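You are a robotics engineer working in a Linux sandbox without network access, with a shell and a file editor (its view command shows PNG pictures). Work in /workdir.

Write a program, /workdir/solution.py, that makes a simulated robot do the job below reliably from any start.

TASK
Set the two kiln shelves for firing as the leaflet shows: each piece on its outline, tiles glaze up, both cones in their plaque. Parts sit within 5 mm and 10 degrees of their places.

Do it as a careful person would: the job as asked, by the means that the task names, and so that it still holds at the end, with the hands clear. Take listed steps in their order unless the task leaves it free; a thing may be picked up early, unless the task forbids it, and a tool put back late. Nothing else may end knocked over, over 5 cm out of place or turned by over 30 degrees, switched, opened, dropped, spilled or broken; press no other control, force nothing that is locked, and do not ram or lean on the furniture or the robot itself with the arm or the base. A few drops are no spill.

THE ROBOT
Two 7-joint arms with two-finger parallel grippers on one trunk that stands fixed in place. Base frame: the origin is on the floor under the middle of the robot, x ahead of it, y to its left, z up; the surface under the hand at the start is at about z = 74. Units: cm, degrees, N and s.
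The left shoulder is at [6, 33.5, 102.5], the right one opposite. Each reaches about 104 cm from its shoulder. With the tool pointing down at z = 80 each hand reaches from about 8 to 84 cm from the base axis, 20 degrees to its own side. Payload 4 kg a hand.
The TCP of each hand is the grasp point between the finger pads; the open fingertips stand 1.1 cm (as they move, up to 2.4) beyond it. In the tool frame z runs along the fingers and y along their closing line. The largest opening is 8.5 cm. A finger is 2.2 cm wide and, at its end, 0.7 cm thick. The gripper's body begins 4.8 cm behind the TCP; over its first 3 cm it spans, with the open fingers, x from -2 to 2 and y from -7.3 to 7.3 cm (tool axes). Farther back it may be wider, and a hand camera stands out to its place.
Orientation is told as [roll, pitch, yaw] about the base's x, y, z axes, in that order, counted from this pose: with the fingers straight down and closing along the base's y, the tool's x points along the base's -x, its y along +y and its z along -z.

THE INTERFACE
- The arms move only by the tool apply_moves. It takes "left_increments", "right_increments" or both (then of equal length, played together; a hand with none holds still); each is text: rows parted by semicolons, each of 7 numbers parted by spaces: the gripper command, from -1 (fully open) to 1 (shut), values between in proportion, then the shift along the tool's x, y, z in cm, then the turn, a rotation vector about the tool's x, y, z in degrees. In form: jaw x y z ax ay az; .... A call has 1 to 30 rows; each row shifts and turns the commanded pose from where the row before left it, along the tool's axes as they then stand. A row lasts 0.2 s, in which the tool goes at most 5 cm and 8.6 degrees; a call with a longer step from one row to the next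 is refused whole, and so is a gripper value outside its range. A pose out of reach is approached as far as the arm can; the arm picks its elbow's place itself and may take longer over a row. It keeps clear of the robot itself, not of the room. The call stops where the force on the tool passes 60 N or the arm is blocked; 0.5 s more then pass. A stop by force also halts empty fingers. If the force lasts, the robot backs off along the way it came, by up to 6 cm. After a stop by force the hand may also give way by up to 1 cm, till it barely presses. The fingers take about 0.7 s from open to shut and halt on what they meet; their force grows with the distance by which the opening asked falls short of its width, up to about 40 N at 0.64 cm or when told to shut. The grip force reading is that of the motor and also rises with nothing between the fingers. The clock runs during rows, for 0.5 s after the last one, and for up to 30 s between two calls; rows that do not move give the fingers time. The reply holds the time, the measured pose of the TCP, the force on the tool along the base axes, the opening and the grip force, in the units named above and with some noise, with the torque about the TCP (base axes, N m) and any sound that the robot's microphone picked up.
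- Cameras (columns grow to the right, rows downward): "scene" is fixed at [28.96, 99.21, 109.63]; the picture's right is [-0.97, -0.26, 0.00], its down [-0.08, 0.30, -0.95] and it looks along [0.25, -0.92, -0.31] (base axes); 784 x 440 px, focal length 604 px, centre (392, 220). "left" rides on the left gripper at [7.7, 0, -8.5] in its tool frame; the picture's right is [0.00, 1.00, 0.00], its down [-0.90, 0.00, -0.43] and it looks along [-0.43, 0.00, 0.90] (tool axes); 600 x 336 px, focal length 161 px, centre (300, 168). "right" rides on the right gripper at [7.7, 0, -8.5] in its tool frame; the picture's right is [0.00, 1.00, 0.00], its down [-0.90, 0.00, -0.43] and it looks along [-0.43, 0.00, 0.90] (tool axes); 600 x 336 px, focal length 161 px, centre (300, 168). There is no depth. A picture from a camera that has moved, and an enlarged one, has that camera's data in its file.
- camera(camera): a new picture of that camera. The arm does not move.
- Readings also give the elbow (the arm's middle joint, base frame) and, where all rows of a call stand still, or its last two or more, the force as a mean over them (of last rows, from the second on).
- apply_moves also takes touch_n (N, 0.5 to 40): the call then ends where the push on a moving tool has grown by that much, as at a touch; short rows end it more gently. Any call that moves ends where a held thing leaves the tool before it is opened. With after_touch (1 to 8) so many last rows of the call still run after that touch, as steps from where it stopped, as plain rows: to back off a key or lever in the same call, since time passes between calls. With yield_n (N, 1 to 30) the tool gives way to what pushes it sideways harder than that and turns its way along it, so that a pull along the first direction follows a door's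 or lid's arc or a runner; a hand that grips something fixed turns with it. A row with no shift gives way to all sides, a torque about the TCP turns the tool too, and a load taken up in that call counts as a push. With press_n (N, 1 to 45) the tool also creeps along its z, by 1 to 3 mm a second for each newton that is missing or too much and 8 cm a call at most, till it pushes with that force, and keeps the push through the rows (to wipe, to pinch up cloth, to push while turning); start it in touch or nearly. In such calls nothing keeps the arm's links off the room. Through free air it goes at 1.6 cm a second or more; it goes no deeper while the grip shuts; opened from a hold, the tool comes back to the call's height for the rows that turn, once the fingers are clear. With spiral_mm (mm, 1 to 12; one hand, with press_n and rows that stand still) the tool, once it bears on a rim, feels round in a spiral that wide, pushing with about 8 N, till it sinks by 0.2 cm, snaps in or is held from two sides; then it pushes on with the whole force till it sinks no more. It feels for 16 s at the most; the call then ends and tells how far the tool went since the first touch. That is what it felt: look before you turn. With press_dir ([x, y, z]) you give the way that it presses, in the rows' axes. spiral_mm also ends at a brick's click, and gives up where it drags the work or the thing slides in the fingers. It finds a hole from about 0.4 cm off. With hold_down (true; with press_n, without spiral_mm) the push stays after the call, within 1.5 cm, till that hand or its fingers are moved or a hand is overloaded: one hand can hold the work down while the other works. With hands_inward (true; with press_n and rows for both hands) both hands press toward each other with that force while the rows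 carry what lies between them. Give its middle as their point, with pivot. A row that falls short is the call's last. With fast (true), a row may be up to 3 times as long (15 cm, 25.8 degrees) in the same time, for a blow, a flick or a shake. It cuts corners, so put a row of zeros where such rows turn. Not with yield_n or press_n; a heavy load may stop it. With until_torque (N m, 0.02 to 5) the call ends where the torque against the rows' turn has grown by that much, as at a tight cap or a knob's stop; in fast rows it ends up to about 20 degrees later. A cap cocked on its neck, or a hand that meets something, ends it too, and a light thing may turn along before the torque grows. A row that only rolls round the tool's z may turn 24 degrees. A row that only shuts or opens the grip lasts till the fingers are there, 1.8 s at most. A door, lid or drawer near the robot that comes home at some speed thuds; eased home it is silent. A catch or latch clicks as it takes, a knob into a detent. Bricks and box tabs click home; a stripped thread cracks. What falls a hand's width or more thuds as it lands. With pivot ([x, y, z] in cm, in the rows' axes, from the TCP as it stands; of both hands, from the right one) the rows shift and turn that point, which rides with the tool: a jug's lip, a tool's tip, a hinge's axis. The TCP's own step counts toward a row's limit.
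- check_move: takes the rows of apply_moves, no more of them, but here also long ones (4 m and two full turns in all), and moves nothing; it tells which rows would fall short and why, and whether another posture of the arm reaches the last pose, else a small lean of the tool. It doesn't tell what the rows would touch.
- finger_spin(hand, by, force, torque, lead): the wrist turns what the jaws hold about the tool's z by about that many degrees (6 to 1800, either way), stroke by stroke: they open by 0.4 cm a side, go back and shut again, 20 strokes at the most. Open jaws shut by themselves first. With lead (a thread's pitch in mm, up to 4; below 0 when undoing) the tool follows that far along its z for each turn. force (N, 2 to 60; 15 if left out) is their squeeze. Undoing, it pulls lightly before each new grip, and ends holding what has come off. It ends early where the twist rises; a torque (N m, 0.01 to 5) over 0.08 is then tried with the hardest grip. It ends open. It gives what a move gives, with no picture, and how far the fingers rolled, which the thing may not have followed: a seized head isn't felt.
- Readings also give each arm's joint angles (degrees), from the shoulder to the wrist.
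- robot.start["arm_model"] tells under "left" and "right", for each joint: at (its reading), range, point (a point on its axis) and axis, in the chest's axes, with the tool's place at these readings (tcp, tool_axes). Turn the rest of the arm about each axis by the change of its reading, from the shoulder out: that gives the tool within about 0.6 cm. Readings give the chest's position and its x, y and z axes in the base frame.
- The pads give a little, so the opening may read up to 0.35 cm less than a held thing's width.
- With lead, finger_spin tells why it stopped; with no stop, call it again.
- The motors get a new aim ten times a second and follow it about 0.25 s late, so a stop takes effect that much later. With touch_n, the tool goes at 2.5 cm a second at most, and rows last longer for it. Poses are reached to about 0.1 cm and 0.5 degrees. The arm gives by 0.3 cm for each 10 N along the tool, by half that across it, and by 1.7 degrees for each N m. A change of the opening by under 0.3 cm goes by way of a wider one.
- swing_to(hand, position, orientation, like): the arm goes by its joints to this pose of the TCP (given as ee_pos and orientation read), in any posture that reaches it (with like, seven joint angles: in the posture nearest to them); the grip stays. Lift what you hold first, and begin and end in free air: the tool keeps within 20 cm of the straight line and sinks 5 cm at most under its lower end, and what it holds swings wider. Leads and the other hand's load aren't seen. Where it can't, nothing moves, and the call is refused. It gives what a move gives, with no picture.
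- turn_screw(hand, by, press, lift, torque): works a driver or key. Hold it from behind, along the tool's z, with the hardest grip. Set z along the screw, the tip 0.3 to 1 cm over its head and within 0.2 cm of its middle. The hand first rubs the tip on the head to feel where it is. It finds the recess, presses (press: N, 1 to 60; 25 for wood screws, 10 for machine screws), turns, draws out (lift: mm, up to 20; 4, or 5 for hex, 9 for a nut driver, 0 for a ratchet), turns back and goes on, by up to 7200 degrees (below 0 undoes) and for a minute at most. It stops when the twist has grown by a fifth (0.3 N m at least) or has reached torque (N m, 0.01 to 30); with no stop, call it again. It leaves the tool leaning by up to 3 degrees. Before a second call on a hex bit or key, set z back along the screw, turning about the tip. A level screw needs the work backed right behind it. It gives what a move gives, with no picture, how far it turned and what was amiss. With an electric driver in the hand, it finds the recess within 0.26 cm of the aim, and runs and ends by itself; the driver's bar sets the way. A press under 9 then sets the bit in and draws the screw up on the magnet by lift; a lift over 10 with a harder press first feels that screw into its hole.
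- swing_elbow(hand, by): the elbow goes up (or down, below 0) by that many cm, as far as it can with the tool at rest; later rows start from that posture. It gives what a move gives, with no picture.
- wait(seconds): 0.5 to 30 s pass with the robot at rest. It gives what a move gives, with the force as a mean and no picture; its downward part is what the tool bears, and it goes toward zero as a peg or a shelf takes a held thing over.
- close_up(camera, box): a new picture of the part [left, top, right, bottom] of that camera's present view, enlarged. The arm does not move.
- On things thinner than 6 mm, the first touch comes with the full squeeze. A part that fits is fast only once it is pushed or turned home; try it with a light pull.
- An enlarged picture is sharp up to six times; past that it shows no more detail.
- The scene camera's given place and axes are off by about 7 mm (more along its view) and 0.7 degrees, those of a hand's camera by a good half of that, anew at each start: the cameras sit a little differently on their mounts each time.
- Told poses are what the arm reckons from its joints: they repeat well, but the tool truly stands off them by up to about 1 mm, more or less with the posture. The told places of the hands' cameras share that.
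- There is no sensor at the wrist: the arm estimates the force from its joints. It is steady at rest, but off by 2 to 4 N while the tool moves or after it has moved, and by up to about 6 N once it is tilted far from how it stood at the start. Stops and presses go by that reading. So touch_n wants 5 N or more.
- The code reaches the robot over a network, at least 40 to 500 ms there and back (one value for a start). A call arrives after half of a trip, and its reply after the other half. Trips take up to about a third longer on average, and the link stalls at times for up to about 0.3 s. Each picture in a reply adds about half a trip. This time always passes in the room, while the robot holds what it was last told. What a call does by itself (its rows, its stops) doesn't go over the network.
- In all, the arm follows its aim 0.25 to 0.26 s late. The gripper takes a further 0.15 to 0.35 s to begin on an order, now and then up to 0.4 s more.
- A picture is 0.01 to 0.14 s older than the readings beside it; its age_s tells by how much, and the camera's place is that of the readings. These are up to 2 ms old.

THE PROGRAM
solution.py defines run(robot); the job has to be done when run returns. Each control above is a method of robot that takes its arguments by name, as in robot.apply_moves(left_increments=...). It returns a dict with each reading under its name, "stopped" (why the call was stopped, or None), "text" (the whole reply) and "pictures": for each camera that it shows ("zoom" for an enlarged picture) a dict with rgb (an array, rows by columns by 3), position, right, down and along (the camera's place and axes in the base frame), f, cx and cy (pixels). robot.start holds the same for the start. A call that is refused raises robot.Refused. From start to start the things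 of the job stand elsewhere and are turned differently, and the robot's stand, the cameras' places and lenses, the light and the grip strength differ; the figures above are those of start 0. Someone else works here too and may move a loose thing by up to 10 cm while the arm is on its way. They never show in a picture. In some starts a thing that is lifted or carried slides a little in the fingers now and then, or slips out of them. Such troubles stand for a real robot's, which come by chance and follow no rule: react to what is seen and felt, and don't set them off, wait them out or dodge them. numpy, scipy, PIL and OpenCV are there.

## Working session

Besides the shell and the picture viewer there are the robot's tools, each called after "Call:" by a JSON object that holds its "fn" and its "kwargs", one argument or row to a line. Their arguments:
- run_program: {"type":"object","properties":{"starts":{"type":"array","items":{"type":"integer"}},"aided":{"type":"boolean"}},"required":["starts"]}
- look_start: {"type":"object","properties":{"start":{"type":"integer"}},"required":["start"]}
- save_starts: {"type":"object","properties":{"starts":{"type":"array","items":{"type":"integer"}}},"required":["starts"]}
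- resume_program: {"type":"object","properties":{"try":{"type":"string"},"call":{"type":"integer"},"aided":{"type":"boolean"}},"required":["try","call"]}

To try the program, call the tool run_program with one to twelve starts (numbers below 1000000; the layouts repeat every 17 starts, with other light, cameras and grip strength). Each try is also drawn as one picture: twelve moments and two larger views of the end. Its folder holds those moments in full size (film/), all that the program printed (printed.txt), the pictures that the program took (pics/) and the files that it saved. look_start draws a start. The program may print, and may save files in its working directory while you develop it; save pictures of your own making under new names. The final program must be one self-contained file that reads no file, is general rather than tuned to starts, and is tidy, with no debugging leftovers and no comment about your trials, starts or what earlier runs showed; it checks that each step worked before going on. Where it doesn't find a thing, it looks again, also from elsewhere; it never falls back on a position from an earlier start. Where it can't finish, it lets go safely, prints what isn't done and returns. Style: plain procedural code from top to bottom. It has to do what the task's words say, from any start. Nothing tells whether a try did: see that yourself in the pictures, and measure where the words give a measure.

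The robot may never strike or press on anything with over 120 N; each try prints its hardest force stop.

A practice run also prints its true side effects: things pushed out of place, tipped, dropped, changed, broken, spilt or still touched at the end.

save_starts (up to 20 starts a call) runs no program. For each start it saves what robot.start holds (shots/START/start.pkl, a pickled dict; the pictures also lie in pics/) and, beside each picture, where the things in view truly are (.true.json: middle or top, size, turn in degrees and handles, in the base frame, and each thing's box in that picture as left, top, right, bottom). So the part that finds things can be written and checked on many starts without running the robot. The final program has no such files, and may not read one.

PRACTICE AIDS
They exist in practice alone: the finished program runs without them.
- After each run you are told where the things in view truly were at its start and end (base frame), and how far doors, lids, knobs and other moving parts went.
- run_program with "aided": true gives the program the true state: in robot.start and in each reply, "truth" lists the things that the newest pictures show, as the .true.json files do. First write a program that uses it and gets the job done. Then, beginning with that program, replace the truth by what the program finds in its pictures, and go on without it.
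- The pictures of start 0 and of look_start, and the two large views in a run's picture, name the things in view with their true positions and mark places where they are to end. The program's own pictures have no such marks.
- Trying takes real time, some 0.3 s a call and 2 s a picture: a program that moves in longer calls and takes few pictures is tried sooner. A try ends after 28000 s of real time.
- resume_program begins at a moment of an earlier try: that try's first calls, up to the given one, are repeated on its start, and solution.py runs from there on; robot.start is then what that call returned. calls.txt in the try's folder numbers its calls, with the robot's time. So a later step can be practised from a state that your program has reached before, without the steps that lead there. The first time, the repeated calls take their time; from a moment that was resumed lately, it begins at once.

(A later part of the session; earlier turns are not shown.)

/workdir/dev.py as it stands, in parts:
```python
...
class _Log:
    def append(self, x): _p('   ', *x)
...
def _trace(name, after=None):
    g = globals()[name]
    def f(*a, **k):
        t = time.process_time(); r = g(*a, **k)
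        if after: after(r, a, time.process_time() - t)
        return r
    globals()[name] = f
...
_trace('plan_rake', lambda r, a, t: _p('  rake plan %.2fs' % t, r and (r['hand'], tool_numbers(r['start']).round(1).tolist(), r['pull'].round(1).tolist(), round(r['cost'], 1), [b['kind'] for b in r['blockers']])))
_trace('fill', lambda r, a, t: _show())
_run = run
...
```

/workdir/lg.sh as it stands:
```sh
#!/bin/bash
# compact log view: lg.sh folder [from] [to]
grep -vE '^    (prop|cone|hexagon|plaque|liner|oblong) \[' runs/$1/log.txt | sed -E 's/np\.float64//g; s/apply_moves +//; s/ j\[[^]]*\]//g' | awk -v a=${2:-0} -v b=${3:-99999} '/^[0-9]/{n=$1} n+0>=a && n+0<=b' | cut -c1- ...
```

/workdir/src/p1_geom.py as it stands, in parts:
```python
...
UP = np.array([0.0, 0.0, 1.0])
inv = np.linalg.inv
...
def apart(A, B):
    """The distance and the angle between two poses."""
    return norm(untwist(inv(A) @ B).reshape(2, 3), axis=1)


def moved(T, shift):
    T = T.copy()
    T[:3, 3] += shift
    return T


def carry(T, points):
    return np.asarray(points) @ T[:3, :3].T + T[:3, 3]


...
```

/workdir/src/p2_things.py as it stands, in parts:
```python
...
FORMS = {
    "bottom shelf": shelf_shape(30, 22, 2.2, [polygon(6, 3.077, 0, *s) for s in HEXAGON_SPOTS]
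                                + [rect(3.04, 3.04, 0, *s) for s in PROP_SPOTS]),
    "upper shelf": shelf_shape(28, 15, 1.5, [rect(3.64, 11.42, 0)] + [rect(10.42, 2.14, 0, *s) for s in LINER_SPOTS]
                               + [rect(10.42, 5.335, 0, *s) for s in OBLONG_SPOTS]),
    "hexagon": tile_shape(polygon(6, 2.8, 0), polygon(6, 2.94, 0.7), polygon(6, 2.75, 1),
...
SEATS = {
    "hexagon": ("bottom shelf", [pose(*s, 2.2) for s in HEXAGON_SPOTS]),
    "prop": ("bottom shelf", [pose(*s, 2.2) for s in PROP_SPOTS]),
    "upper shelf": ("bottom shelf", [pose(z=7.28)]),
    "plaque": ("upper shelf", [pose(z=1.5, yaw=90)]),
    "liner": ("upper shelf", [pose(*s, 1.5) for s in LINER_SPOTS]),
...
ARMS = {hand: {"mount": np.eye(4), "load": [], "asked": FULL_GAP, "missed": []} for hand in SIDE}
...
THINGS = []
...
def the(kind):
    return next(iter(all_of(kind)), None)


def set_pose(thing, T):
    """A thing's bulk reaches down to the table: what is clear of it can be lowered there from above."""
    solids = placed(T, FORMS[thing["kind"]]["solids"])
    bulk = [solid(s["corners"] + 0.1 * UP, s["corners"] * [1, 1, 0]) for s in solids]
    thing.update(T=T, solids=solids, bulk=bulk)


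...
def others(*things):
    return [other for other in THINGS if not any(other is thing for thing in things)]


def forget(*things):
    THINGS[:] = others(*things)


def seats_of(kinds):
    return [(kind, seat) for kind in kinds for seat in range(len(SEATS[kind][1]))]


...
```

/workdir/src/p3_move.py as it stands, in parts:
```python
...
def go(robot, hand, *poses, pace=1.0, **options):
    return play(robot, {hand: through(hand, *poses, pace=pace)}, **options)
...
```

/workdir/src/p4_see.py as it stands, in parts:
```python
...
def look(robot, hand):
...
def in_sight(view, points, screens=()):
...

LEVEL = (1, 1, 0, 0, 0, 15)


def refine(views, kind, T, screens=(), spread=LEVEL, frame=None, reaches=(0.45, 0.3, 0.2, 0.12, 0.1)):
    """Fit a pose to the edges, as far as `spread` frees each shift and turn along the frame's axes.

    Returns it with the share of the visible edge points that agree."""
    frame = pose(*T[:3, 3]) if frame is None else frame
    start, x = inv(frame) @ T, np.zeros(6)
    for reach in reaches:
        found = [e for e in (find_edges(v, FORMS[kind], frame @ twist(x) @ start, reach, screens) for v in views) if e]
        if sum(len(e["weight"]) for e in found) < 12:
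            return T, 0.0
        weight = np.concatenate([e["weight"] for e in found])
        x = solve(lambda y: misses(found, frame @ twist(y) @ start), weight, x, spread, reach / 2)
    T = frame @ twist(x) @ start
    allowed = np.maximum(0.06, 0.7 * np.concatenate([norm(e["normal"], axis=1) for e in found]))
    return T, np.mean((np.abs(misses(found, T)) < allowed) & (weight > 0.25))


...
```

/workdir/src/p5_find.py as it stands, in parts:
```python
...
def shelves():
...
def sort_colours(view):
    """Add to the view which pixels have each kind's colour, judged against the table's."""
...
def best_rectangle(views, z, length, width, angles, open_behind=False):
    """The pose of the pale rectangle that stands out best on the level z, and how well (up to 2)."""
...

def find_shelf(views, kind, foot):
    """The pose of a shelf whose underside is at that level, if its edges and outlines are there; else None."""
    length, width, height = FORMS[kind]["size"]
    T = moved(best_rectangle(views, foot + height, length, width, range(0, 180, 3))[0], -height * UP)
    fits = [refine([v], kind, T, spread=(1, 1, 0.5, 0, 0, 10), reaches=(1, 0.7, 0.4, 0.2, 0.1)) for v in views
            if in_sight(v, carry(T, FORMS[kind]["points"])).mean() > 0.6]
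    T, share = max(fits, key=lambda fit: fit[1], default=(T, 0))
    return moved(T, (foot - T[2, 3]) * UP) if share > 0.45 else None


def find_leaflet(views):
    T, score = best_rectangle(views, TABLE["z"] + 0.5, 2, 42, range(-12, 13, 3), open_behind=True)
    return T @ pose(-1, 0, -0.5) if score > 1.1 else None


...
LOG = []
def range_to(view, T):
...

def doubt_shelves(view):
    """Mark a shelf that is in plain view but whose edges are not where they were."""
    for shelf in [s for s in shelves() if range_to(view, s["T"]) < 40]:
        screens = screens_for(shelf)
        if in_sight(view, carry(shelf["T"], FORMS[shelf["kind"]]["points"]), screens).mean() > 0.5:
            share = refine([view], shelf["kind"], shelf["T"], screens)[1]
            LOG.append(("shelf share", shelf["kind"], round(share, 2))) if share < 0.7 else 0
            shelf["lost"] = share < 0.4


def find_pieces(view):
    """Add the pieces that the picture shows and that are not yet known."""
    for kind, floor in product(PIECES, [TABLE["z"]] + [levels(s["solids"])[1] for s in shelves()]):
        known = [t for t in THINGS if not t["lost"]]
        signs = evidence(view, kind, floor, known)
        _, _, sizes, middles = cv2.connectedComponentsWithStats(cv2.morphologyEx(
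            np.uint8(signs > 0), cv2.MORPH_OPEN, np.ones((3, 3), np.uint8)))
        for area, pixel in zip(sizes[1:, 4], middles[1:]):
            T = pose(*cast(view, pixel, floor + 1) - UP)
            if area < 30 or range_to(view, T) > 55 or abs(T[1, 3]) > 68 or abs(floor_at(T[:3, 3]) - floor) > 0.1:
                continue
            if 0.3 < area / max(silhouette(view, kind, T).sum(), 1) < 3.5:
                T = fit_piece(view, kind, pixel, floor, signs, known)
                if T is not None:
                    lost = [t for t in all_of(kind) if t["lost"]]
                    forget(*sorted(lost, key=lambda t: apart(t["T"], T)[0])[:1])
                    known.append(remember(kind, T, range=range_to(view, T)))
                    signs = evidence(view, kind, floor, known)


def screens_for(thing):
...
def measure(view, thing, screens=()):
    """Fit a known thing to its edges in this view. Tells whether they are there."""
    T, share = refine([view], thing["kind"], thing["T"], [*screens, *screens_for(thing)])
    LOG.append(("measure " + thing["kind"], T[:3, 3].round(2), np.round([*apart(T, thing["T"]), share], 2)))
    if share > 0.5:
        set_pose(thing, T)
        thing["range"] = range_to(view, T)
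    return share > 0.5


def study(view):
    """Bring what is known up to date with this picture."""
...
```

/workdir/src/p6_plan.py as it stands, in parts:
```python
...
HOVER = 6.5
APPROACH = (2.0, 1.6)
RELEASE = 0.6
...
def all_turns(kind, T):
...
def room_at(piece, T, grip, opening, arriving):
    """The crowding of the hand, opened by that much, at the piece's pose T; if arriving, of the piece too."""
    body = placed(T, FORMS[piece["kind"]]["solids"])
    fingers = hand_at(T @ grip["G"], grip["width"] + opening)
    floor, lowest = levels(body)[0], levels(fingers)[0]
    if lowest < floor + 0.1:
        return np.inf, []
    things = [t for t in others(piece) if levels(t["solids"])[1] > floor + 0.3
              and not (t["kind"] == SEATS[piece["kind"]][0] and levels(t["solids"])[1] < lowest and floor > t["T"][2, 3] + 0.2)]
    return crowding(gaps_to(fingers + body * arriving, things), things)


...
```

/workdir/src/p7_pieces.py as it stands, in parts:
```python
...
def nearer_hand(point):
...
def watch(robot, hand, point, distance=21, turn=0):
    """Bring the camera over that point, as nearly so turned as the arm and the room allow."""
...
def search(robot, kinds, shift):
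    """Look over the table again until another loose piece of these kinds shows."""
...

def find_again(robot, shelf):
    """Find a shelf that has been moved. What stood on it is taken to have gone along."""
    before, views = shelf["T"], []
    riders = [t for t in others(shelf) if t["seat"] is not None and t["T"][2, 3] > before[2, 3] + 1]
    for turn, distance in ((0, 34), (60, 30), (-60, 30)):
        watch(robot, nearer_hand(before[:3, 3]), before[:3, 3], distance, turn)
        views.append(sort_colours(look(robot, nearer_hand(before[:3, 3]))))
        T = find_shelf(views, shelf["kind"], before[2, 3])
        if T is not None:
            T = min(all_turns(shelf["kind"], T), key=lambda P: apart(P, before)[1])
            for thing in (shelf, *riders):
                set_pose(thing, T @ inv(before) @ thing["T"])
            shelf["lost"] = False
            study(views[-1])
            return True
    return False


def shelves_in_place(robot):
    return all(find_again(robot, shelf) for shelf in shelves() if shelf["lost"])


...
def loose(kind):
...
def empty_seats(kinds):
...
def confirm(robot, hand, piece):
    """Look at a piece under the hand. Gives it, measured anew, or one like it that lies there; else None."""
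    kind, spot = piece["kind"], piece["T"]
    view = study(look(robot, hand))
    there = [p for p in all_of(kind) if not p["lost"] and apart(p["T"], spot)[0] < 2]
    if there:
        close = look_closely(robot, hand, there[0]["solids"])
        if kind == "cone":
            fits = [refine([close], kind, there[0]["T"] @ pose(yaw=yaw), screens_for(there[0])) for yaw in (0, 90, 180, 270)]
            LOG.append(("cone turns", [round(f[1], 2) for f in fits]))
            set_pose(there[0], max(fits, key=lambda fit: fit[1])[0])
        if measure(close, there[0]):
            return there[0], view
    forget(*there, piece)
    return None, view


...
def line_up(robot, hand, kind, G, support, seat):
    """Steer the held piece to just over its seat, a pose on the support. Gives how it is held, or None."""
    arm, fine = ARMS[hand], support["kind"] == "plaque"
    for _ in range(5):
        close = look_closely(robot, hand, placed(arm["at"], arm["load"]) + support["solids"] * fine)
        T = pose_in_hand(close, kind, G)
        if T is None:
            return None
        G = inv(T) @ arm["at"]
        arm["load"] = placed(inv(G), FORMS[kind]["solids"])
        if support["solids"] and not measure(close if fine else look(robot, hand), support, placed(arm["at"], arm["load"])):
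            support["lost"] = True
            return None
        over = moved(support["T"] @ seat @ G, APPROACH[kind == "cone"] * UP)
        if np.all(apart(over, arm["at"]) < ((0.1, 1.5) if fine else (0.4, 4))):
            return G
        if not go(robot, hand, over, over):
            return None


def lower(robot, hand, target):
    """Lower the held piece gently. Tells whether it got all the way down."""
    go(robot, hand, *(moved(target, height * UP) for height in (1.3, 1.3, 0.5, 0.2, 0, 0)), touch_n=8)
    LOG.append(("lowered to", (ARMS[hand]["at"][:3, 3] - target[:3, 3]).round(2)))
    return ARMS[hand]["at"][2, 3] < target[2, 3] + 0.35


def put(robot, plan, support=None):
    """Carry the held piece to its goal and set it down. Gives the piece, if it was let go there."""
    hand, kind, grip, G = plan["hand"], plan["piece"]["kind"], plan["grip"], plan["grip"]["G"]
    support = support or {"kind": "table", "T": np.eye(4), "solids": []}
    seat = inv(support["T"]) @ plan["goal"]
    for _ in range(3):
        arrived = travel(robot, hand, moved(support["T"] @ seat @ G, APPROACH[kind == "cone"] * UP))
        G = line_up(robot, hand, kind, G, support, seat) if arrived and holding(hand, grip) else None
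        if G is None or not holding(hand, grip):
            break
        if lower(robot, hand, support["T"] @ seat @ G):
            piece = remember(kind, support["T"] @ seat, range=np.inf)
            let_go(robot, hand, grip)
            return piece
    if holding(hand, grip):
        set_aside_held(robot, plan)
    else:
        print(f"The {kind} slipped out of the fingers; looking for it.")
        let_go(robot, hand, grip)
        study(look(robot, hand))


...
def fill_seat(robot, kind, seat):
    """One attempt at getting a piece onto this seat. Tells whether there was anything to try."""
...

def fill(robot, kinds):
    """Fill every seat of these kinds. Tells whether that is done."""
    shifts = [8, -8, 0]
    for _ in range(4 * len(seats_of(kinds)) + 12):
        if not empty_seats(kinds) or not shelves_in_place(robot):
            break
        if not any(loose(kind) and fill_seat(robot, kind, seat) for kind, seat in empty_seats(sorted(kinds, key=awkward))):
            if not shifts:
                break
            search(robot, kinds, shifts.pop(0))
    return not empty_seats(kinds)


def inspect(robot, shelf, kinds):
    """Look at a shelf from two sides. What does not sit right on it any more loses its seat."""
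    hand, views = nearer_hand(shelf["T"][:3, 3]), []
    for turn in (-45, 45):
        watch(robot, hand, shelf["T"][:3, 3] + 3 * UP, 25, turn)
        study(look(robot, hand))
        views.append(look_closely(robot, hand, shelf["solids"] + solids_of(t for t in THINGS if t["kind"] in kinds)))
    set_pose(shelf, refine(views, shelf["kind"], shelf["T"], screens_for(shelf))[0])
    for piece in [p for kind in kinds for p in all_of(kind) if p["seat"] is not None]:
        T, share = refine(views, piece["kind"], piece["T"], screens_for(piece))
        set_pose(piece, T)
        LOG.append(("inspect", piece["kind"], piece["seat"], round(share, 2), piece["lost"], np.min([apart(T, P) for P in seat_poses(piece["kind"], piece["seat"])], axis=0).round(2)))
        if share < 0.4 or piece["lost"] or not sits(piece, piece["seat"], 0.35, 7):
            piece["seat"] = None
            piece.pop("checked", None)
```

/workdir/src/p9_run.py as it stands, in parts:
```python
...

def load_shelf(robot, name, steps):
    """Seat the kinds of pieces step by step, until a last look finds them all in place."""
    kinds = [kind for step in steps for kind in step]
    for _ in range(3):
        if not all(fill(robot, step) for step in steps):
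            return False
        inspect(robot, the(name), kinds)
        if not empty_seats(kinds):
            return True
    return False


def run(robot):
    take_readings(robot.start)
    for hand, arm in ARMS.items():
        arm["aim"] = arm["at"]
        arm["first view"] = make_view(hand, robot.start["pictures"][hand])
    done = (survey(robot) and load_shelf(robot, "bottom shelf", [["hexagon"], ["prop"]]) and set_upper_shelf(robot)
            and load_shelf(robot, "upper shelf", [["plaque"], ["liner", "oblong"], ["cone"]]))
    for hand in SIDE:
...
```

View /workdir/my/m.png

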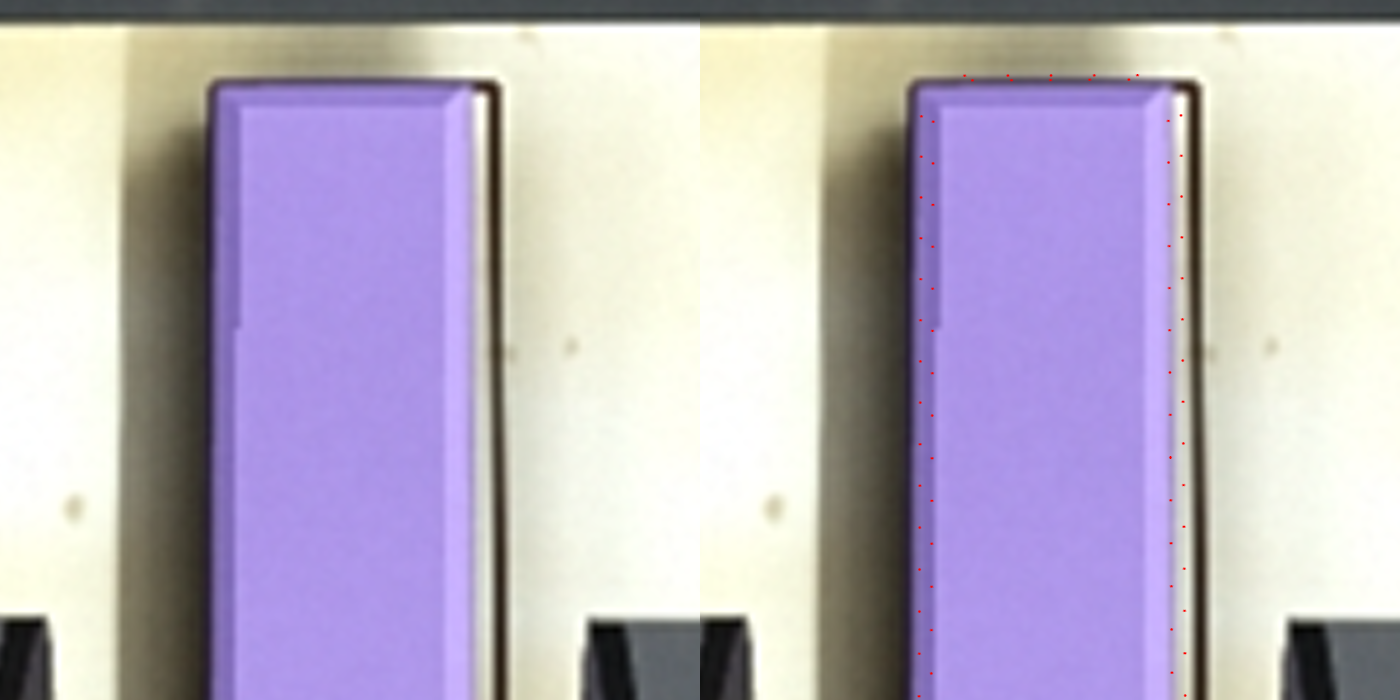

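```bash
cd /workdir; cat > ed.py <<'E'
def sub(f,a,b):
    f='/workdir/src/'+f if not f.startswith('/') else f
    s=open(f).read();assert s.count(a)>=1,(f,a);open(f,'w').write(s.replace(a,b))
def between(f,a,b,new):
    f='/workdir/src/'+f if not f.startswith('/') else f
    s=open(f).read();i=s.index(a);k=s.index(b,i) if b else len(s);open(f,'w').write(s[:i]+new+s[k:])
E
python3 - <<'E'
from ed import *
sub('p4_see.py','np.maximum(0.06, 0.7','np.maximum(0.075, 0.7')
sub('p4_see.py','LEVEL = (1, 1, 0, 0, 0, 15)','LEVEL = (1, 1, 0, 0, 0, 15)\nWIDE_SEARCH = (1, 0.7, 0.4, 0.2, 0.1)')
sub('p8_shelf.py','reaches=(1, 0.7, 0.4, 0.2, 0.1)','reaches=WIDE_SEARCH')
f='p5_find.py'
between(f,'def find_shelf(','def find_leaflet','''def fit_shelf(views, kind, T, screens=()):
    """A shelf's pose near this one and on the same level, if its edges and outlines are there; else None."""
    fits = [refine([v], kind, T, screens, spread=(1, 1, 0.5, 0, 0, 10), reaches=WIDE_SEARCH) for v in views
            if in_sight(v, carry(T, FORMS[kind]["points"])).mean() > 0.6]
    found, share = max(fits, key=lambda fit: fit[1], default=(T, 0))
    return moved(found, (T[2, 3] - found[2, 3]) * UP) if share > 0.45 else None


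def find_shelf(views, kind, foot):
    """The pose of a shelf whose underside is at that level, or None."""
    length, width, height = FORMS[kind]["size"]
    return fit_shelf(views, kind, moved(best_rectangle(views, foot + height, length, width, range(0, 180, 3))[0], -height * UP))


''')
between(f,'def doubt_shelves(','def find_pieces','''def doubt_shelves(view):
    """Mark a shelf that is in plain view but whose edges are not where they were."""
    for shelf in [s for s in shelves() if range_to(view, s["T"]) < 40]:
        if in_sight(view, carry(shelf["T"], FORMS[shelf["kind"]]["points"]), screens_for(shelf)).mean() > 0.6:
            shelf["lost"] = fit_shelf([view], shelf["kind"], shelf["T"], screens_for(shelf)) is None
            LOG.append(("shelf lost", shelf["kind"])) if shelf["lost"] else 0


''')
sub(f,'''    if share > 0.5:
        set_pose(thing, T)
        thing["range"]''','''    if share > 0.5:
        set_pose_with_load(thing, T)
        thing["range"]''')
sub('p2_things.py','''def forget(*things):''','''def load_on(thing):
    """What is seated on this thing."""
    return [other for other in THINGS if other["seat"] is not None and SEATS[other["kind"]][0] == thing["kind"]]


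def set_pose_with_load(thing, T):
    for other in load_on(thing):
        set_pose_with_load(other, T @ inv(thing["T"]) @ other["T"])
    set_pose(thing, T)


def forget(*things):''')
sub('p6_plan.py','APPROACH = (2.0, 1.6)','APPROACH = 1.8')
sub('p6_plan.py','things = [t for t in others(piece) if levels','things = [t for t in others(piece, *load_on(piece)) if levels')
f='p7_pieces.py'
sub(f,'APPROACH[kind == "cone"]','APPROACH')
between(f,'def find_again(','def shelves_in_place','''def find_again(robot, shelf):
    """Find a shelf that may have been moved, from up to three sides."""
    kind, before, hand, views = shelf["kind"], shelf["T"], nearer_hand(shelf["T"][:3, 3]), []
    for turn, distance in ((0, 34), (60, 30), (-60, 30)):
        watch(robot, hand, before[:3, 3], distance, turn)
        views.append(sort_colours(look(robot, hand)))
        for T in (fit_shelf(views, kind, before, screens_for(shelf)), find_shelf(views, kind, before[2, 3])):
            if T is not None:
                set_pose_with_load(shelf, min(all_turns(kind, T), key=lambda P: apart(P, before)[1]))
                study(views[-1])
                shelf["lost"] = False
                return True
    return False


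''')
sub(f,'if measure(close, there[0]):','if measure(close, there[0]) or measure(view, there[0]):')
between(f,'def lower(','def put(','''def lower(robot, hand, target):
    """Lower the held piece gently, making good on the way what the arm is off. Tells whether it got right down."""
    arm = ARMS[hand]
    if go(robot, hand, *[moved(target, 1.2 * UP)] * 2):
        arm["aim"] = arm["at"]
        go(robot, hand, *(moved(target, height * UP) for height in (1.1, 0.5, 0.2, 0, 0)), touch_n=8)
    LOG.append(("lowered to", (ARMS[hand]["at"][:3, 3] - target[:3, 3]).round(2)))
    return arm["at"][2, 3] < target[2, 3] + 0.35


''')
between(f,'def fill(','def inspect','''def fill_next(robot, kinds):
    """One attempt at one of the empty seats of these kinds. Tells whether there was anything to try."""
    return any(loose(kind) and fill_seat(robot, kind, seat) for kind, seat in empty_seats(sorted(kinds, key=awkward)))


''')
sub(f,'''    set_pose(shelf, refine(views''','''    set_pose_with_load(shelf, refine(views''')
sub(f,'0.35, 7)','0.4, 7.5)')
between('p9_run.py','def load_shelf','def run','''def load_shelf(robot, name, steps):
    """Seat the kinds of pieces step by step, until a last look finds them all in place."""
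    kinds, shifts = [kind for step in steps for kind in step], [8, -8, 0, 8]
    for _ in range(4 * len(seats_of(kinds)) + 20):
        if not shelves_in_place(robot):
            break
        step = next((step for step in steps if empty_seats(step)), None)
        if not step:
            inspect(robot, the(name), kinds)
            if not empty_seats(kinds):
                return True
        elif not fill_next(robot, step):
            if not shifts:
                break
            search(robot, step, shifts.pop(0))
    return False


''')
sub('/workdir/dev.py',"_trace('fill',","_trace('load_shelf',")
E
./build.sh
```

```text
1594 solution.py
```

Call:
{"fn": "run_program", "kwargs": {
  "starts": [1,3,12]
}}

```text
start 1: the program ran to its end; ended at 1208 s after 998 calls; force stops 0; side effects: none; picture: runs/016_start1/film.png
truly, at the start (base frame, cm): bottom shelf middle [53.7, -11.0, 75.1], turned 54.0 degrees; upper shelf middle [51.6, 22.1, 78.2], turned -65.0 degrees; small hexagon middle [51.1, -41.9, 74.5], turned -78.0 degrees; small hexagon middle [59.0, -36.4, 74.5], turned -81.0 degrees; small hexagon middle [68.0, -38.6, 74.5], turned -104.0 degrees; small hexagon middle [35.2, -36.1, 74.5], turned -1.0 degrees; small hexagon middle [44.6, -51.1, 74.5], turned 122.0 degrees; small hexagon middle [62.2, -48.8, 74.5], turned 27.0 degrees; small hexagon middle [82.8, -44.7, 74.5], turned -85.0 degrees; small hexagon middle [79.1, -34.7, 74.5], turned 43.0 degrees; shelf prop middle [76.0, -8.5, 76.5], turned 1.0 degrees; shelf prop middle [85.3, -26.7, 76.5], turned 66.0 degrees; shelf prop middle [69.7, 14.5, 76.5], turned -109.0 degrees; shelf prop middle [70.9, 22.6, 76.5], turned 120.0 degrees; small oblong middle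 [71.7, 29.7, 74.5], turned 173.0 degrees; short liner middle [74.8, 14.0, 74.5], turned -82.0 degrees
truly, at the end (base frame, cm): bottom shelf middle [53.7, -11.0, 75.1], turned 54.0 degrees; upper shelf middle [51.6, 22.1, 78.2], turned -65.0 degrees; small hexagon middle [57.2, -6.3, 76.7], turned -6.0 degrees; small hexagon middle [51.2, -8.8, 76.7], turned -7.0 degrees; small hexagon middle [56.5, -12.9, 76.7], turned -126.0 degrees; small hexagon middle [44.9, -11.7, 76.7], turned -6.0 degrees; small hexagon middle [51.7, -2.3, 76.7], turned -126.0 degrees; small hexagon middle [50.5, -15.5, 76.7], turned 113.0 degrees; small hexagon middle [55.9, -19.6, 76.7], turned -126.0 degrees; small hexagon middle [62.6, -10.2, 76.7], turned 53.0 degrees; shelf prop middle [42.3, -17.1, 78.7], turned -37.0 degrees; shelf prop middle [85.3, -26.7, 76.5], turned 66.0 degrees; shelf prop middle [65.3, -4.6, 78.7], turned -125.0 degrees; shelf prop middle [56.1, 1.7, 78.7], turned 54.0 degrees; small oblong middle [71.7, 29.7, 74.5], turned 173.0 degrees; short liner middle [74.8, 14.0, 74.5], turned -82.0 degrees
The hexagon was not where the fingers closed; looking again.
Not done. Not in place: prop, upper shelf, plaque, liner, liner, oblong, oblong, cone, cone.

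start 3: the program ran to its end; ended at 2520 s after 1066 calls; force stops 0; side effects: none; picture: runs/016_start3/film.png
truly, at the start (base frame, cm): bottom shelf middle [43.2, -9.3, 75.1], turned 52.0 degrees; upper shelf middle [52.8, 20.9, 78.2], turned -89.0 degrees; small hexagon middle [56.3, -39.3, 74.5], turned -58.0 degrees; small hexagon middle [71.8, -55.8, 74.5], turned -97.0 degrees; small hexagon middle [91.9, -30.8, 74.5], turned -89.0 degrees; small hexagon middle [49.9, -48.2, 74.5], turned -156.0 degrees; small hexagon middle [42.6, -35.4, 74.5], turned -113.0 degrees; small hexagon middle [66.4, -43.3, 74.5], turned 25.0 degrees; small hexagon middle [72.0, -33.5, 74.5], turned -47.0 degrees; small hexagon middle [87.1, -41.6, 74.5], turned 32.0 degrees; shelf prop middle [67.1, 3.1, 76.5], turned 19.0 degrees; shelf prop middle [65.3, -15.0, 76.5], turned -31.0 degrees; shelf prop middle [65.4, 21.9, 76.5], turned -83.0 degrees; shelf prop middle [65.0, -8.1, 76.5], turned -106.0 degrees; small oblong middle [31.9, 17.0, 74.5], turned 129.0 degrees; short liner middle [70.3, 13.8, 74.5], turned 61.0 degrees
truly, at the end (base frame, cm): bottom shelf middle [43.2, -9.3, 75.1], turned 52.0 degrees; upper shelf middle [52.8, 20.9, 78.2], turned -89.0 degrees; small hexagon middle [40.7, -7.0, 76.7], turned -8.0 degrees; small hexagon middle [44.7, -17.7, 76.7], turned 51.0 degrees; small hexagon middle [33.9, -9.7, 76.7], turned 52.0 degrees; small hexagon middle [39.7, -13.8, 76.7], turned -68.0 degrees; small hexagon middle [46.0, -11.4, 76.7], turned -128.0 degrees; small hexagon middle [41.5, -0.3, 76.7], turned 172.0 degrees; small hexagon middle [46.9, -4.8, 76.7], turned -9.0 degrees; small hexagon middle [51.9, -8.9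, 76.7], turned 52.0 degrees; shelf prop middle [67.1, 3.1, 76.5], turned 19.0 degrees; shelf prop middle [54.8, -3.6, 78.7], turned -38.0 degrees; shelf prop middle [36.3, 30.0, 76.5], turned -90.0 degrees; shelf prop middle [46.1, 3.4, 78.7], turned -38.0 degrees; small oblong middle [31.9, 17.0, 74.5], turned 129.0 degrees; short liner middle [70.3, 13.8, 74.5], turned 61.0 degrees
The hexagon was not where the fingers closed; looking again.
Not done. Not in place: prop, prop, upper shelf, plaque, liner, liner, oblong, oblong, cone, cone.

start 12: the program ran to its end; ended at 505 s after 353 calls; force stops 0; side effects: none; picture: runs/016_start12/film.png
truly, at the start (base frame, cm): bottom shelf middle [50.6, -25.4, 75.1], turned 30.0 degrees; upper shelf middle [51.1, 12.6, 78.2], turned -90.0 degrees; small hexagon middle [60.8, -52.9, 74.5], turned 47.0 degrees; small hexagon middle [87.9, -42.6, 74.5], turned 163.0 degrees; small hexagon middle [74.6, -53.2, 74.5], turned -129.0 degrees; small hexagon middle [45.4, -58.5, 74.5], turned -179.0 degrees; small hexagon middle [57.1, -64.9, 74.5], turned 16.0 degrees; small hexagon middle [43.1, -48.9, 74.5], turned -9.0 degrees; small hexagon middle [69.1, -64.5, 74.5], turned -1.0 degrees; small hexagon middle [76.2, -41.1, 74.5], turned 0.0 degrees; shelf prop middle [89.8, -31.4, 76.5], turned -85.0 degrees; shelf prop middle [62.1, 18.7, 76.5], turned 145.0 degrees; shelf prop middle [72.4, -12.5, 76.5], turned 6.0 degrees; shelf prop middle [63.6, -1.1, 76.5], turned 13.0 degrees; small oblong middle [85.1, 26.5, 74.5], turned 70.0 degrees; short liner middle [70.2, 6.9, 74.5], turned -38.0 degrees
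truly, at the end (base frame, cm): bottom shelf middle [50.6, -25.4, 75.1], turned 30.0 degrees; upper shelf middle [51.1, 12.6, 78.2], turned -90.0 degrees; small hexagon middle [52.3, -28.3, 76.7], turned 29.0 degrees; small hexagon middle [48.8, -33.9, 76.7], turned 90.0 degrees; small hexagon middle [58.8, -28.3, 76.7], turned -150.0 degrees; small hexagon middle [55.9, -22.5, 76.7], turned -92.0 degrees; small hexagon middle [45.7, -28.2, 76.7], turned 88.0 degrees; small hexagon middle [49.2, -22.4, 76.7], turned 29.0 degrees; small hexagon middle [42.1, -22.3, 76.7], turned -30.0 degrees; small hexagon middle [52.3, -16.7, 76.7], turned 90.0 degrees; shelf prop middle [37.6, -26.4, 78.7], turned -151.0 degrees; shelf prop middle [63.5, -24.5, 78.7], turned 29.0 degrees; shelf prop middle [58.0, -14.7, 78.7], turned 30.0 degrees; small oblong middle [85.1, 26.5, 74.5], turned 70.0 degrees; short liner middle [70.2, 6.9, 74.5], turned -38.0 degrees; witness cone middle [53.9, 35.5, 77.1], turned 28.0 degrees
The hexagon was not where the fingers closed; looking again.
Not done. Not in place: prop, upper shelf, plaque, liner, liner, oblong, oblong, cone, cone.
```

```bash
cd /workdir; for s in 1 3 12; do echo == $s; tail -1 runs/016_start$s/log.txt; grep -nE '>>>|out of reach|short|touch|stop' runs/016_start$s/log.txt | sed -E 's/ j\[[^]]*\]//g' | cut -c1-260 | head -8; done; ./lg.sh 016_start1 | grep -E 'plan|>>>' | cut -c1-150 | awk 'NR>22' | head -50
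```

```text
== 1
real 1611.1864421367645 cpu 47.707367136
1482:>>> The hexagon was not where the fingers closed; looking again.
1876:>>> Not done. Not in place: prop, upper shelf, plaque, liner, liner, oblong, oblong, cone, cone.
== 3
real 2793.6033232212067 cpu 51.213124061
233:>>> The hexagon was not where the fingers closed; looking again.
1714:1030 apply_moves  2432.0 left n1 [37.02, 29.98, 78.33] [-0.2, 0.0, -179.7] gap 2.79 F[-1.2, -0.4, -0.8] stopped in row 1 (left hand): the force on the tool changed by as much as was asked; the commanded pose now lies on the row's line, as far along as the
1772:>>> Not done. Not in place: prop, prop, upper shelf, plaque, liner, liner, oblong, oblong, cone, cone.
== 12
real 604.5195116996765 cpu 19.427173183
145:>>> The hexagon was not where the fingers closed; looking again.
173:92 apply_moves  134.0 right n5 [52.22, -28.41, 78.9] [0.5, -6.8, 148.8] gap 5.08 F[-1.1, -0.2, 0.8] stopped in row 4 (right hand): the force on the tool changed by as much as was asked; the commanded pose now lies on the row's line, as far along as the too
181:97 apply_moves  138.4 right n5 [52.32, -28.37, 78.87] [0.4, -6.5, 148.9] gap 5.08 F[-2.5, -1.2, 1.4] stopped in row 5 (right hand): the force on the tool changed by as much as was asked; the commanded pose now lies on the row's line, as far along as the to
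189:102 apply_moves  142.8 right n5 [52.28, -28.33, 78.85] [0.8, -6.4, 148.2] gap 5.08 F[-1.1, -1.3, 1.1] stopped in row 5 (right hand): the force on the tool changed by as much as was asked; the commanded pose now lies on the row's line, as far along as the t
216:119 apply_moves  167.8 right n5 [52.44, -28.38, 78.84] [-0.1, -5.8, 148.9] gap 5.08 F[-0.6, 0.0, 2.7] stopped in row 5 (right hand): the force on the tool changed by as much as was asked; the commanded pose now lies on the row's line, as far along as the t
224:124 apply_moves  172.6 right n5 [52.42, -28.52, 78.85] [-0.4, -6.0, 148.9] gap 5.08 F[-1.4, -0.1, 3.5] stopped in row 5 (right hand): the force on the tool changed by as much as was asked; the commanded pose now lies on the row's line, as far along as the 
232:129 apply_moves  177.0 right n5 [52.35, -28.39, 78.88] [-0.1, -6.3, 148.9] gap 5.08 F[-1.7, -1.6, 2.1] stopped in row 5 (right hand): the force on the tool changed by as much as was asked; the commanded pose now lies on the row's line, as far along as the 
625:>>> Not done. Not in place: prop, upper shelf, plaque, liner, liner, oblong, oblong, cone, cone.
  plan 0.05s hexagon 1 ('right', [51.4, -8.7, 76.2], [0.0, 0.0, 2.3, -60.0, -0.0, 0.0], 1.4, [51.2, -9.0, 76.2], (0.6), [])
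  plan 0.04s hexagon 1 ('right', [51.4, -8.7, 76.2], [0.0, 0.0, 2.3, -60.0, -0.0, 0.0], 1.4, [51.2, -9.0, 76.2], (0.4), [])
  plan 0.05s hexagon 1 ('right', [51.4, -8.7, 76.2], [0.0, 0.0, 2.3, -60.0, -0.0, 0.0], 1.4, [51.2, -9.0, 76.2], (0.5), [])
  plan 0.05s hexagon 1 ('right', [51.4, -8.7, 76.2], [0.0, 0.0, 2.3, -60.0, -0.0, 0.0], 1.4, [51.2, -9.0, 76.2], (0.5), [])
  plan 0.04s hexagon 1 ('right', [51.5, -8.7, 76.2], [0.0, 0.0, 2.3, -60.0, -0.0, 0.0], 1.4, [51.2, -9.0, 76.2], (0.2), [])
  plan 0.04s hexagon 1 ('right', [51.4, -8.7, 76.2], [0.0, 0.0, 2.3, -60.0, -0.0, 0.0], 1.4, [51.2, -9.0, 76.2], (0.4), [])
  plan 0.04s hexagon 1 ('right', [51.4, -8.7, 76.2], [0.0, 0.0, 2.3, -60.0, -0.0, 0.0], 1.4, [51.2, -9.0, 76.2], (0.4), [])
  plan 0.04s hexagon 1 ('right', [51.5, -8.7, 76.2], [0.0, 0.0, 2.3, -60.0, -0.0, 0.0], 1.4, [51.2, -9.0, 76.2], (0.2), [])
  plan 0.04s hexagon 1 ('right', [51.4, -8.8, 76.2], [0.0, 0.0, 2.3, -60.0, -0.0, 0.0], 1.4, [51.2, -9.0, 76.2], (0.5), [])
  plan 0.04s hexagon 1 ('right', [51.4, -8.8, 76.2], [0.0, 0.0, 2.3, -60.0, -0.0, 0.0], 1.4, [51.2, -9.0, 76.2], (0.5), [])
  plan 0.04s hexagon 1 ('right', [51.4, -8.7, 76.2], [0.0, 0.0, 2.3, -60.0, -0.0, 0.0], 1.4, [51.2, -9.0, 76.2], (0.2), [])
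  plan 0.04s hexagon 1 ('right', [51.4, -8.8, 76.2], [0.0, 0.0, 2.3, -60.0, -0.0, 0.0], 1.4, [51.2, -9.0, 76.2], (0.5), [])
  plan 0.04s hexagon 1 ('right', [51.4, -8.8, 76.2], [0.0, 0.0, 2.3, -60.0, -0.0, 0.0], 1.4, [51.2, -9.0, 76.2], (0.5), [])
  plan 0.04s hexagon 1 ('right', [51.4, -8.8, 76.2], [0.0, 0.0, 2.3, -60.0, -0.0, 0.0], 1.4, [51.2, -9.0, 76.2], (0.2), [])
  plan 0.04s hexagon 1 ('right', [51.4, -8.8, 76.2], [0.0, 0.0, 2.3, -60.0, -0.0, 0.0], 1.4, [51.2, -9.0, 76.2], (0.5), [])
  plan 0.04s hexagon 1 ('right', [51.4, -8.8, 76.2], [0.0, 0.0, 2.3, -60.0, -0.0, 0.0], 1.4, [51.2, -9.0, 76.2], (0.5), [])
  plan 0.04s hexagon 1 ('right', [51.4, -8.8, 76.2], [0.0, 0.0, 2.3, -60.0, -0.0, 0.0], 1.4, [51.2, -9.0, 76.2], (0.3), [])
  plan 0.04s hexagon 1 ('right', [51.5, -8.7, 76.2], [0.0, 0.0, 2.3, -60.0, -0.0, 0.0], 1.4, [51.2, -9.0, 76.2], (0.5), [])
  plan 0.04s hexagon 1 ('right', [51.5, -8.7, 76.2], [0.0, 0.0, 2.3, -60.0, -0.0, 0.0], 1.4, [51.2, -9.0, 76.2], (0.5), [])
  plan 0.04s hexagon 1 ('right', [51.5, -8.7, 76.2], [0.0, 0.0, 2.3, -60.0, -0.0, 0.0], 1.4, [51.2, -9.0, 76.2], (0.2), [])
  plan 0.04s hexagon 1 ('right', [51.4, -8.8, 76.2], [0.0, 0.0, 2.3, -60.0, -0.0, 0.0], 1.4, [51.2, -9.0, 76.2], (0.5), [])
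  plan 0.04s hexagon 1 ('right', [51.4, -8.8, 76.2], [0.0, 0.0, 2.3, -60.0, -0.0, 0.0], 1.4, [51.2, -9.0, 76.2], (0.5), [])
  plan 0.04s hexagon 1 ('right', [51.4, -8.8, 76.2], [0.0, 0.0, 2.3, -60.0, -0.0, 0.0], 1.4, [51.2, -9.0, 76.2], (0.2), [])
  plan 0.04s hexagon 1 ('right', [51.4, -8.8, 76.2], [0.0, 0.0, 2.3, -60.0, -0.0, 0.0], 1.4, [51.2, -9.0, 76.2], (0.5), [])
  plan 0.04s hexagon 1 ('right', [51.4, -8.8, 76.2], [0.0, 0.0, 2.3, -60.0, -0.0, 0.0], 1.4, [51.2, -9.0, 76.2], (0.5), [])
  plan 0.04s hexagon 1 ('right', [51.5, -8.8, 76.2], [0.0, 0.0, 2.3, -60.0, -0.0, 0.0], 1.4, [51.2, -9.0, 76.2], (0.2), [])
  plan 0.04s hexagon 1 ('right', [51.4, -8.8, 76.2], [0.0, 0.0, 2.3, -60.0, -0.0, 0.0], 1.4, [51.2, -9.0, 76.2], (0.5), [])
  plan 0.04s hexagon 1 ('right', [51.4, -8.8, 76.2], [0.0, 0.0, 2.3, -60.0, -0.0, 0.0], 1.4, [51.2, -9.0, 76.2], (0.5), [])
  plan 0.04s hexagon 1 ('right', [51.4, -8.8, 76.2], [0.0, 0.0, 2.3, -60.0, -0.0, 0.0], 1.4, [51.2, -9.0, 76.2], (0.2), [])
  plan 0.04s hexagon 1 ('right', [51.4, -8.8, 76.2], [0.0, 0.0, 2.3, -60.0, -0.0, 0.0], 1.4, [51.2, -9.0, 76.2], (0.5), [])
  plan 0.04s hexagon 1 ('right', [51.4, -8.8, 76.2], [0.0, 0.0, 2.3, -60.0, -0.0, 0.0], 1.4, [51.2, -9.0, 76.2], (0.5), [])
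  plan 0.04s hexagon 1 ('right', [51.5, -8.7, 76.2], [0.0, 0.0, 2.3, -60.0, -0.0, 0.0], 1.4, [51.2, -9.0, 76.2], (0.2), [])
  plan 0.04s hexagon 1 ('right', [51.4, -8.7, 76.2], [0.0, 0.0, 2.3, -60.0, -0.0, 0.0], 1.4, [51.2, -9.0, 76.2], (0.5), [])
  plan 0.04s hexagon 1 ('right', [51.4, -8.7, 76.2], [0.0, 0.0, 2.3, -60.0, -0.0, 0.0], 1.4, [51.2, -9.0, 76.2], (0.5), [])
  plan 0.04s hexagon 1 ('right', [51.4, -8.7, 76.2], [0.0, 0.0, 2.3, -60.0, -0.0, 0.0], 1.4, [51.2, -9.0, 76.2], (0.2), [])
  plan 0.04s hexagon 1 ('right', [51.4, -8.7, 76.2], [0.0, 0.0, 2.3, -60.0, -0.0, 0.0], 1.4, [51.2, -9.0, 76.2], (0.5), [])
  plan 0.04s hexagon 1 ('right', [51.4, -8.7, 76.2], [0.0, 0.0, 2.3, -60.0, -0.0, 0.0], 1.4, [51.2, -9.0, 76.2], (0.5), [])
  plan 0.04s hexagon 1 ('right', [51.5, -8.7, 76.2], [0.0, 0.0, 2.3, -60.0, -0.0, 0.0], 1.4, [51.2, -9.0, 76.2], (0.2), [])
  plan 0.04s hexagon 1 ('right', [51.4, -8.8, 76.2], [0.0, 0.0, 2.3, -60.0, -0.0, 0.0], 1.4, [51.2, -9.0, 76.2], (0.5), [])
  plan 0.04s hexagon 1 ('right', [51.4, -8.8, 76.2], [0.0, 0.0, 2.3, -60.0, -0.0, 0.0], 1.4, [51.2, -9.0, 76.2], (0.5), [])
  plan 0.04s hexagon 1 ('right', [51.4, -8.7, 76.2], [0.0, 0.0, 2.3, -60.0, -0.0, 0.0], 1.4, [51.2, -9.0, 76.2], (0.2), [])
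  plan 0.04s hexagon 1 ('right', [51.5, -8.7, 76.2], [0.0, 0.0, 2.3, -60.0, -0.0, 0.0], 1.4, [51.2, -9.0, 76.2], (0.5), [])
  plan 0.04s hexagon 1 ('right', [51.5, -8.7, 76.2], [0.0, 0.0, 2.3, -60.0, -0.0, 0.0], 1.4, [51.2, -9.0, 76.2], (0.5), [])
  plan 0.04s hexagon 1 ('right', [51.5, -8.7, 76.2], [0.0, 0.0, 2.3, -60.0, -0.0, 0.0], 1.4, [51.2, -9.0, 76.2], (0.2), [])
  plan 0.04s hexagon 1 ('right', [51.3, -8.7, 76.2], [0.0, 0.0, 2.3, -60.0, -0.0, 0.0], 1.4, [51.2, -9.0, 76.2], (0.5), [])
  plan 0.04s hexagon 1 ('right', [51.3, -8.7, 76.2], [0.0, 0.0, 2.3, -60.0, -0.0, 0.0], 1.4, [51.2, -9.0, 76.2], (0.5), [])
  plan 0.04s hexagon 1 ('right', [51.4, -8.7, 76.2], [0.0, 0.0, 2.3, -60.0, -0.0, 0.0], 1.4, [51.2, -9.0, 76.2], (0.2), [])
  plan 0.04s hexagon 1 ('right', [51.4, -8.6, 76.2], [0.0, 0.0, 2.3, -60.0, -0.0, 0.0], 1.4, [51.2, -9.0, 76.2], (0.5), [])
  plan 0.04s hexagon 1 ('right', [51.4, -8.6, 76.2], [0.0, 0.0, 2.3, -60.0, -0.0, 0.0], 1.4, [51.2, -9.0, 76.2], (0.5), [])
  plan 0.04s hexagon 1 ('right', [51.4, -8.7, 76.2], [0.0, 0.0, 2.3, -60.0, -0.0, 0.0], 1.4, [51.2, -9.0, 76.2], (0.2), [])
```

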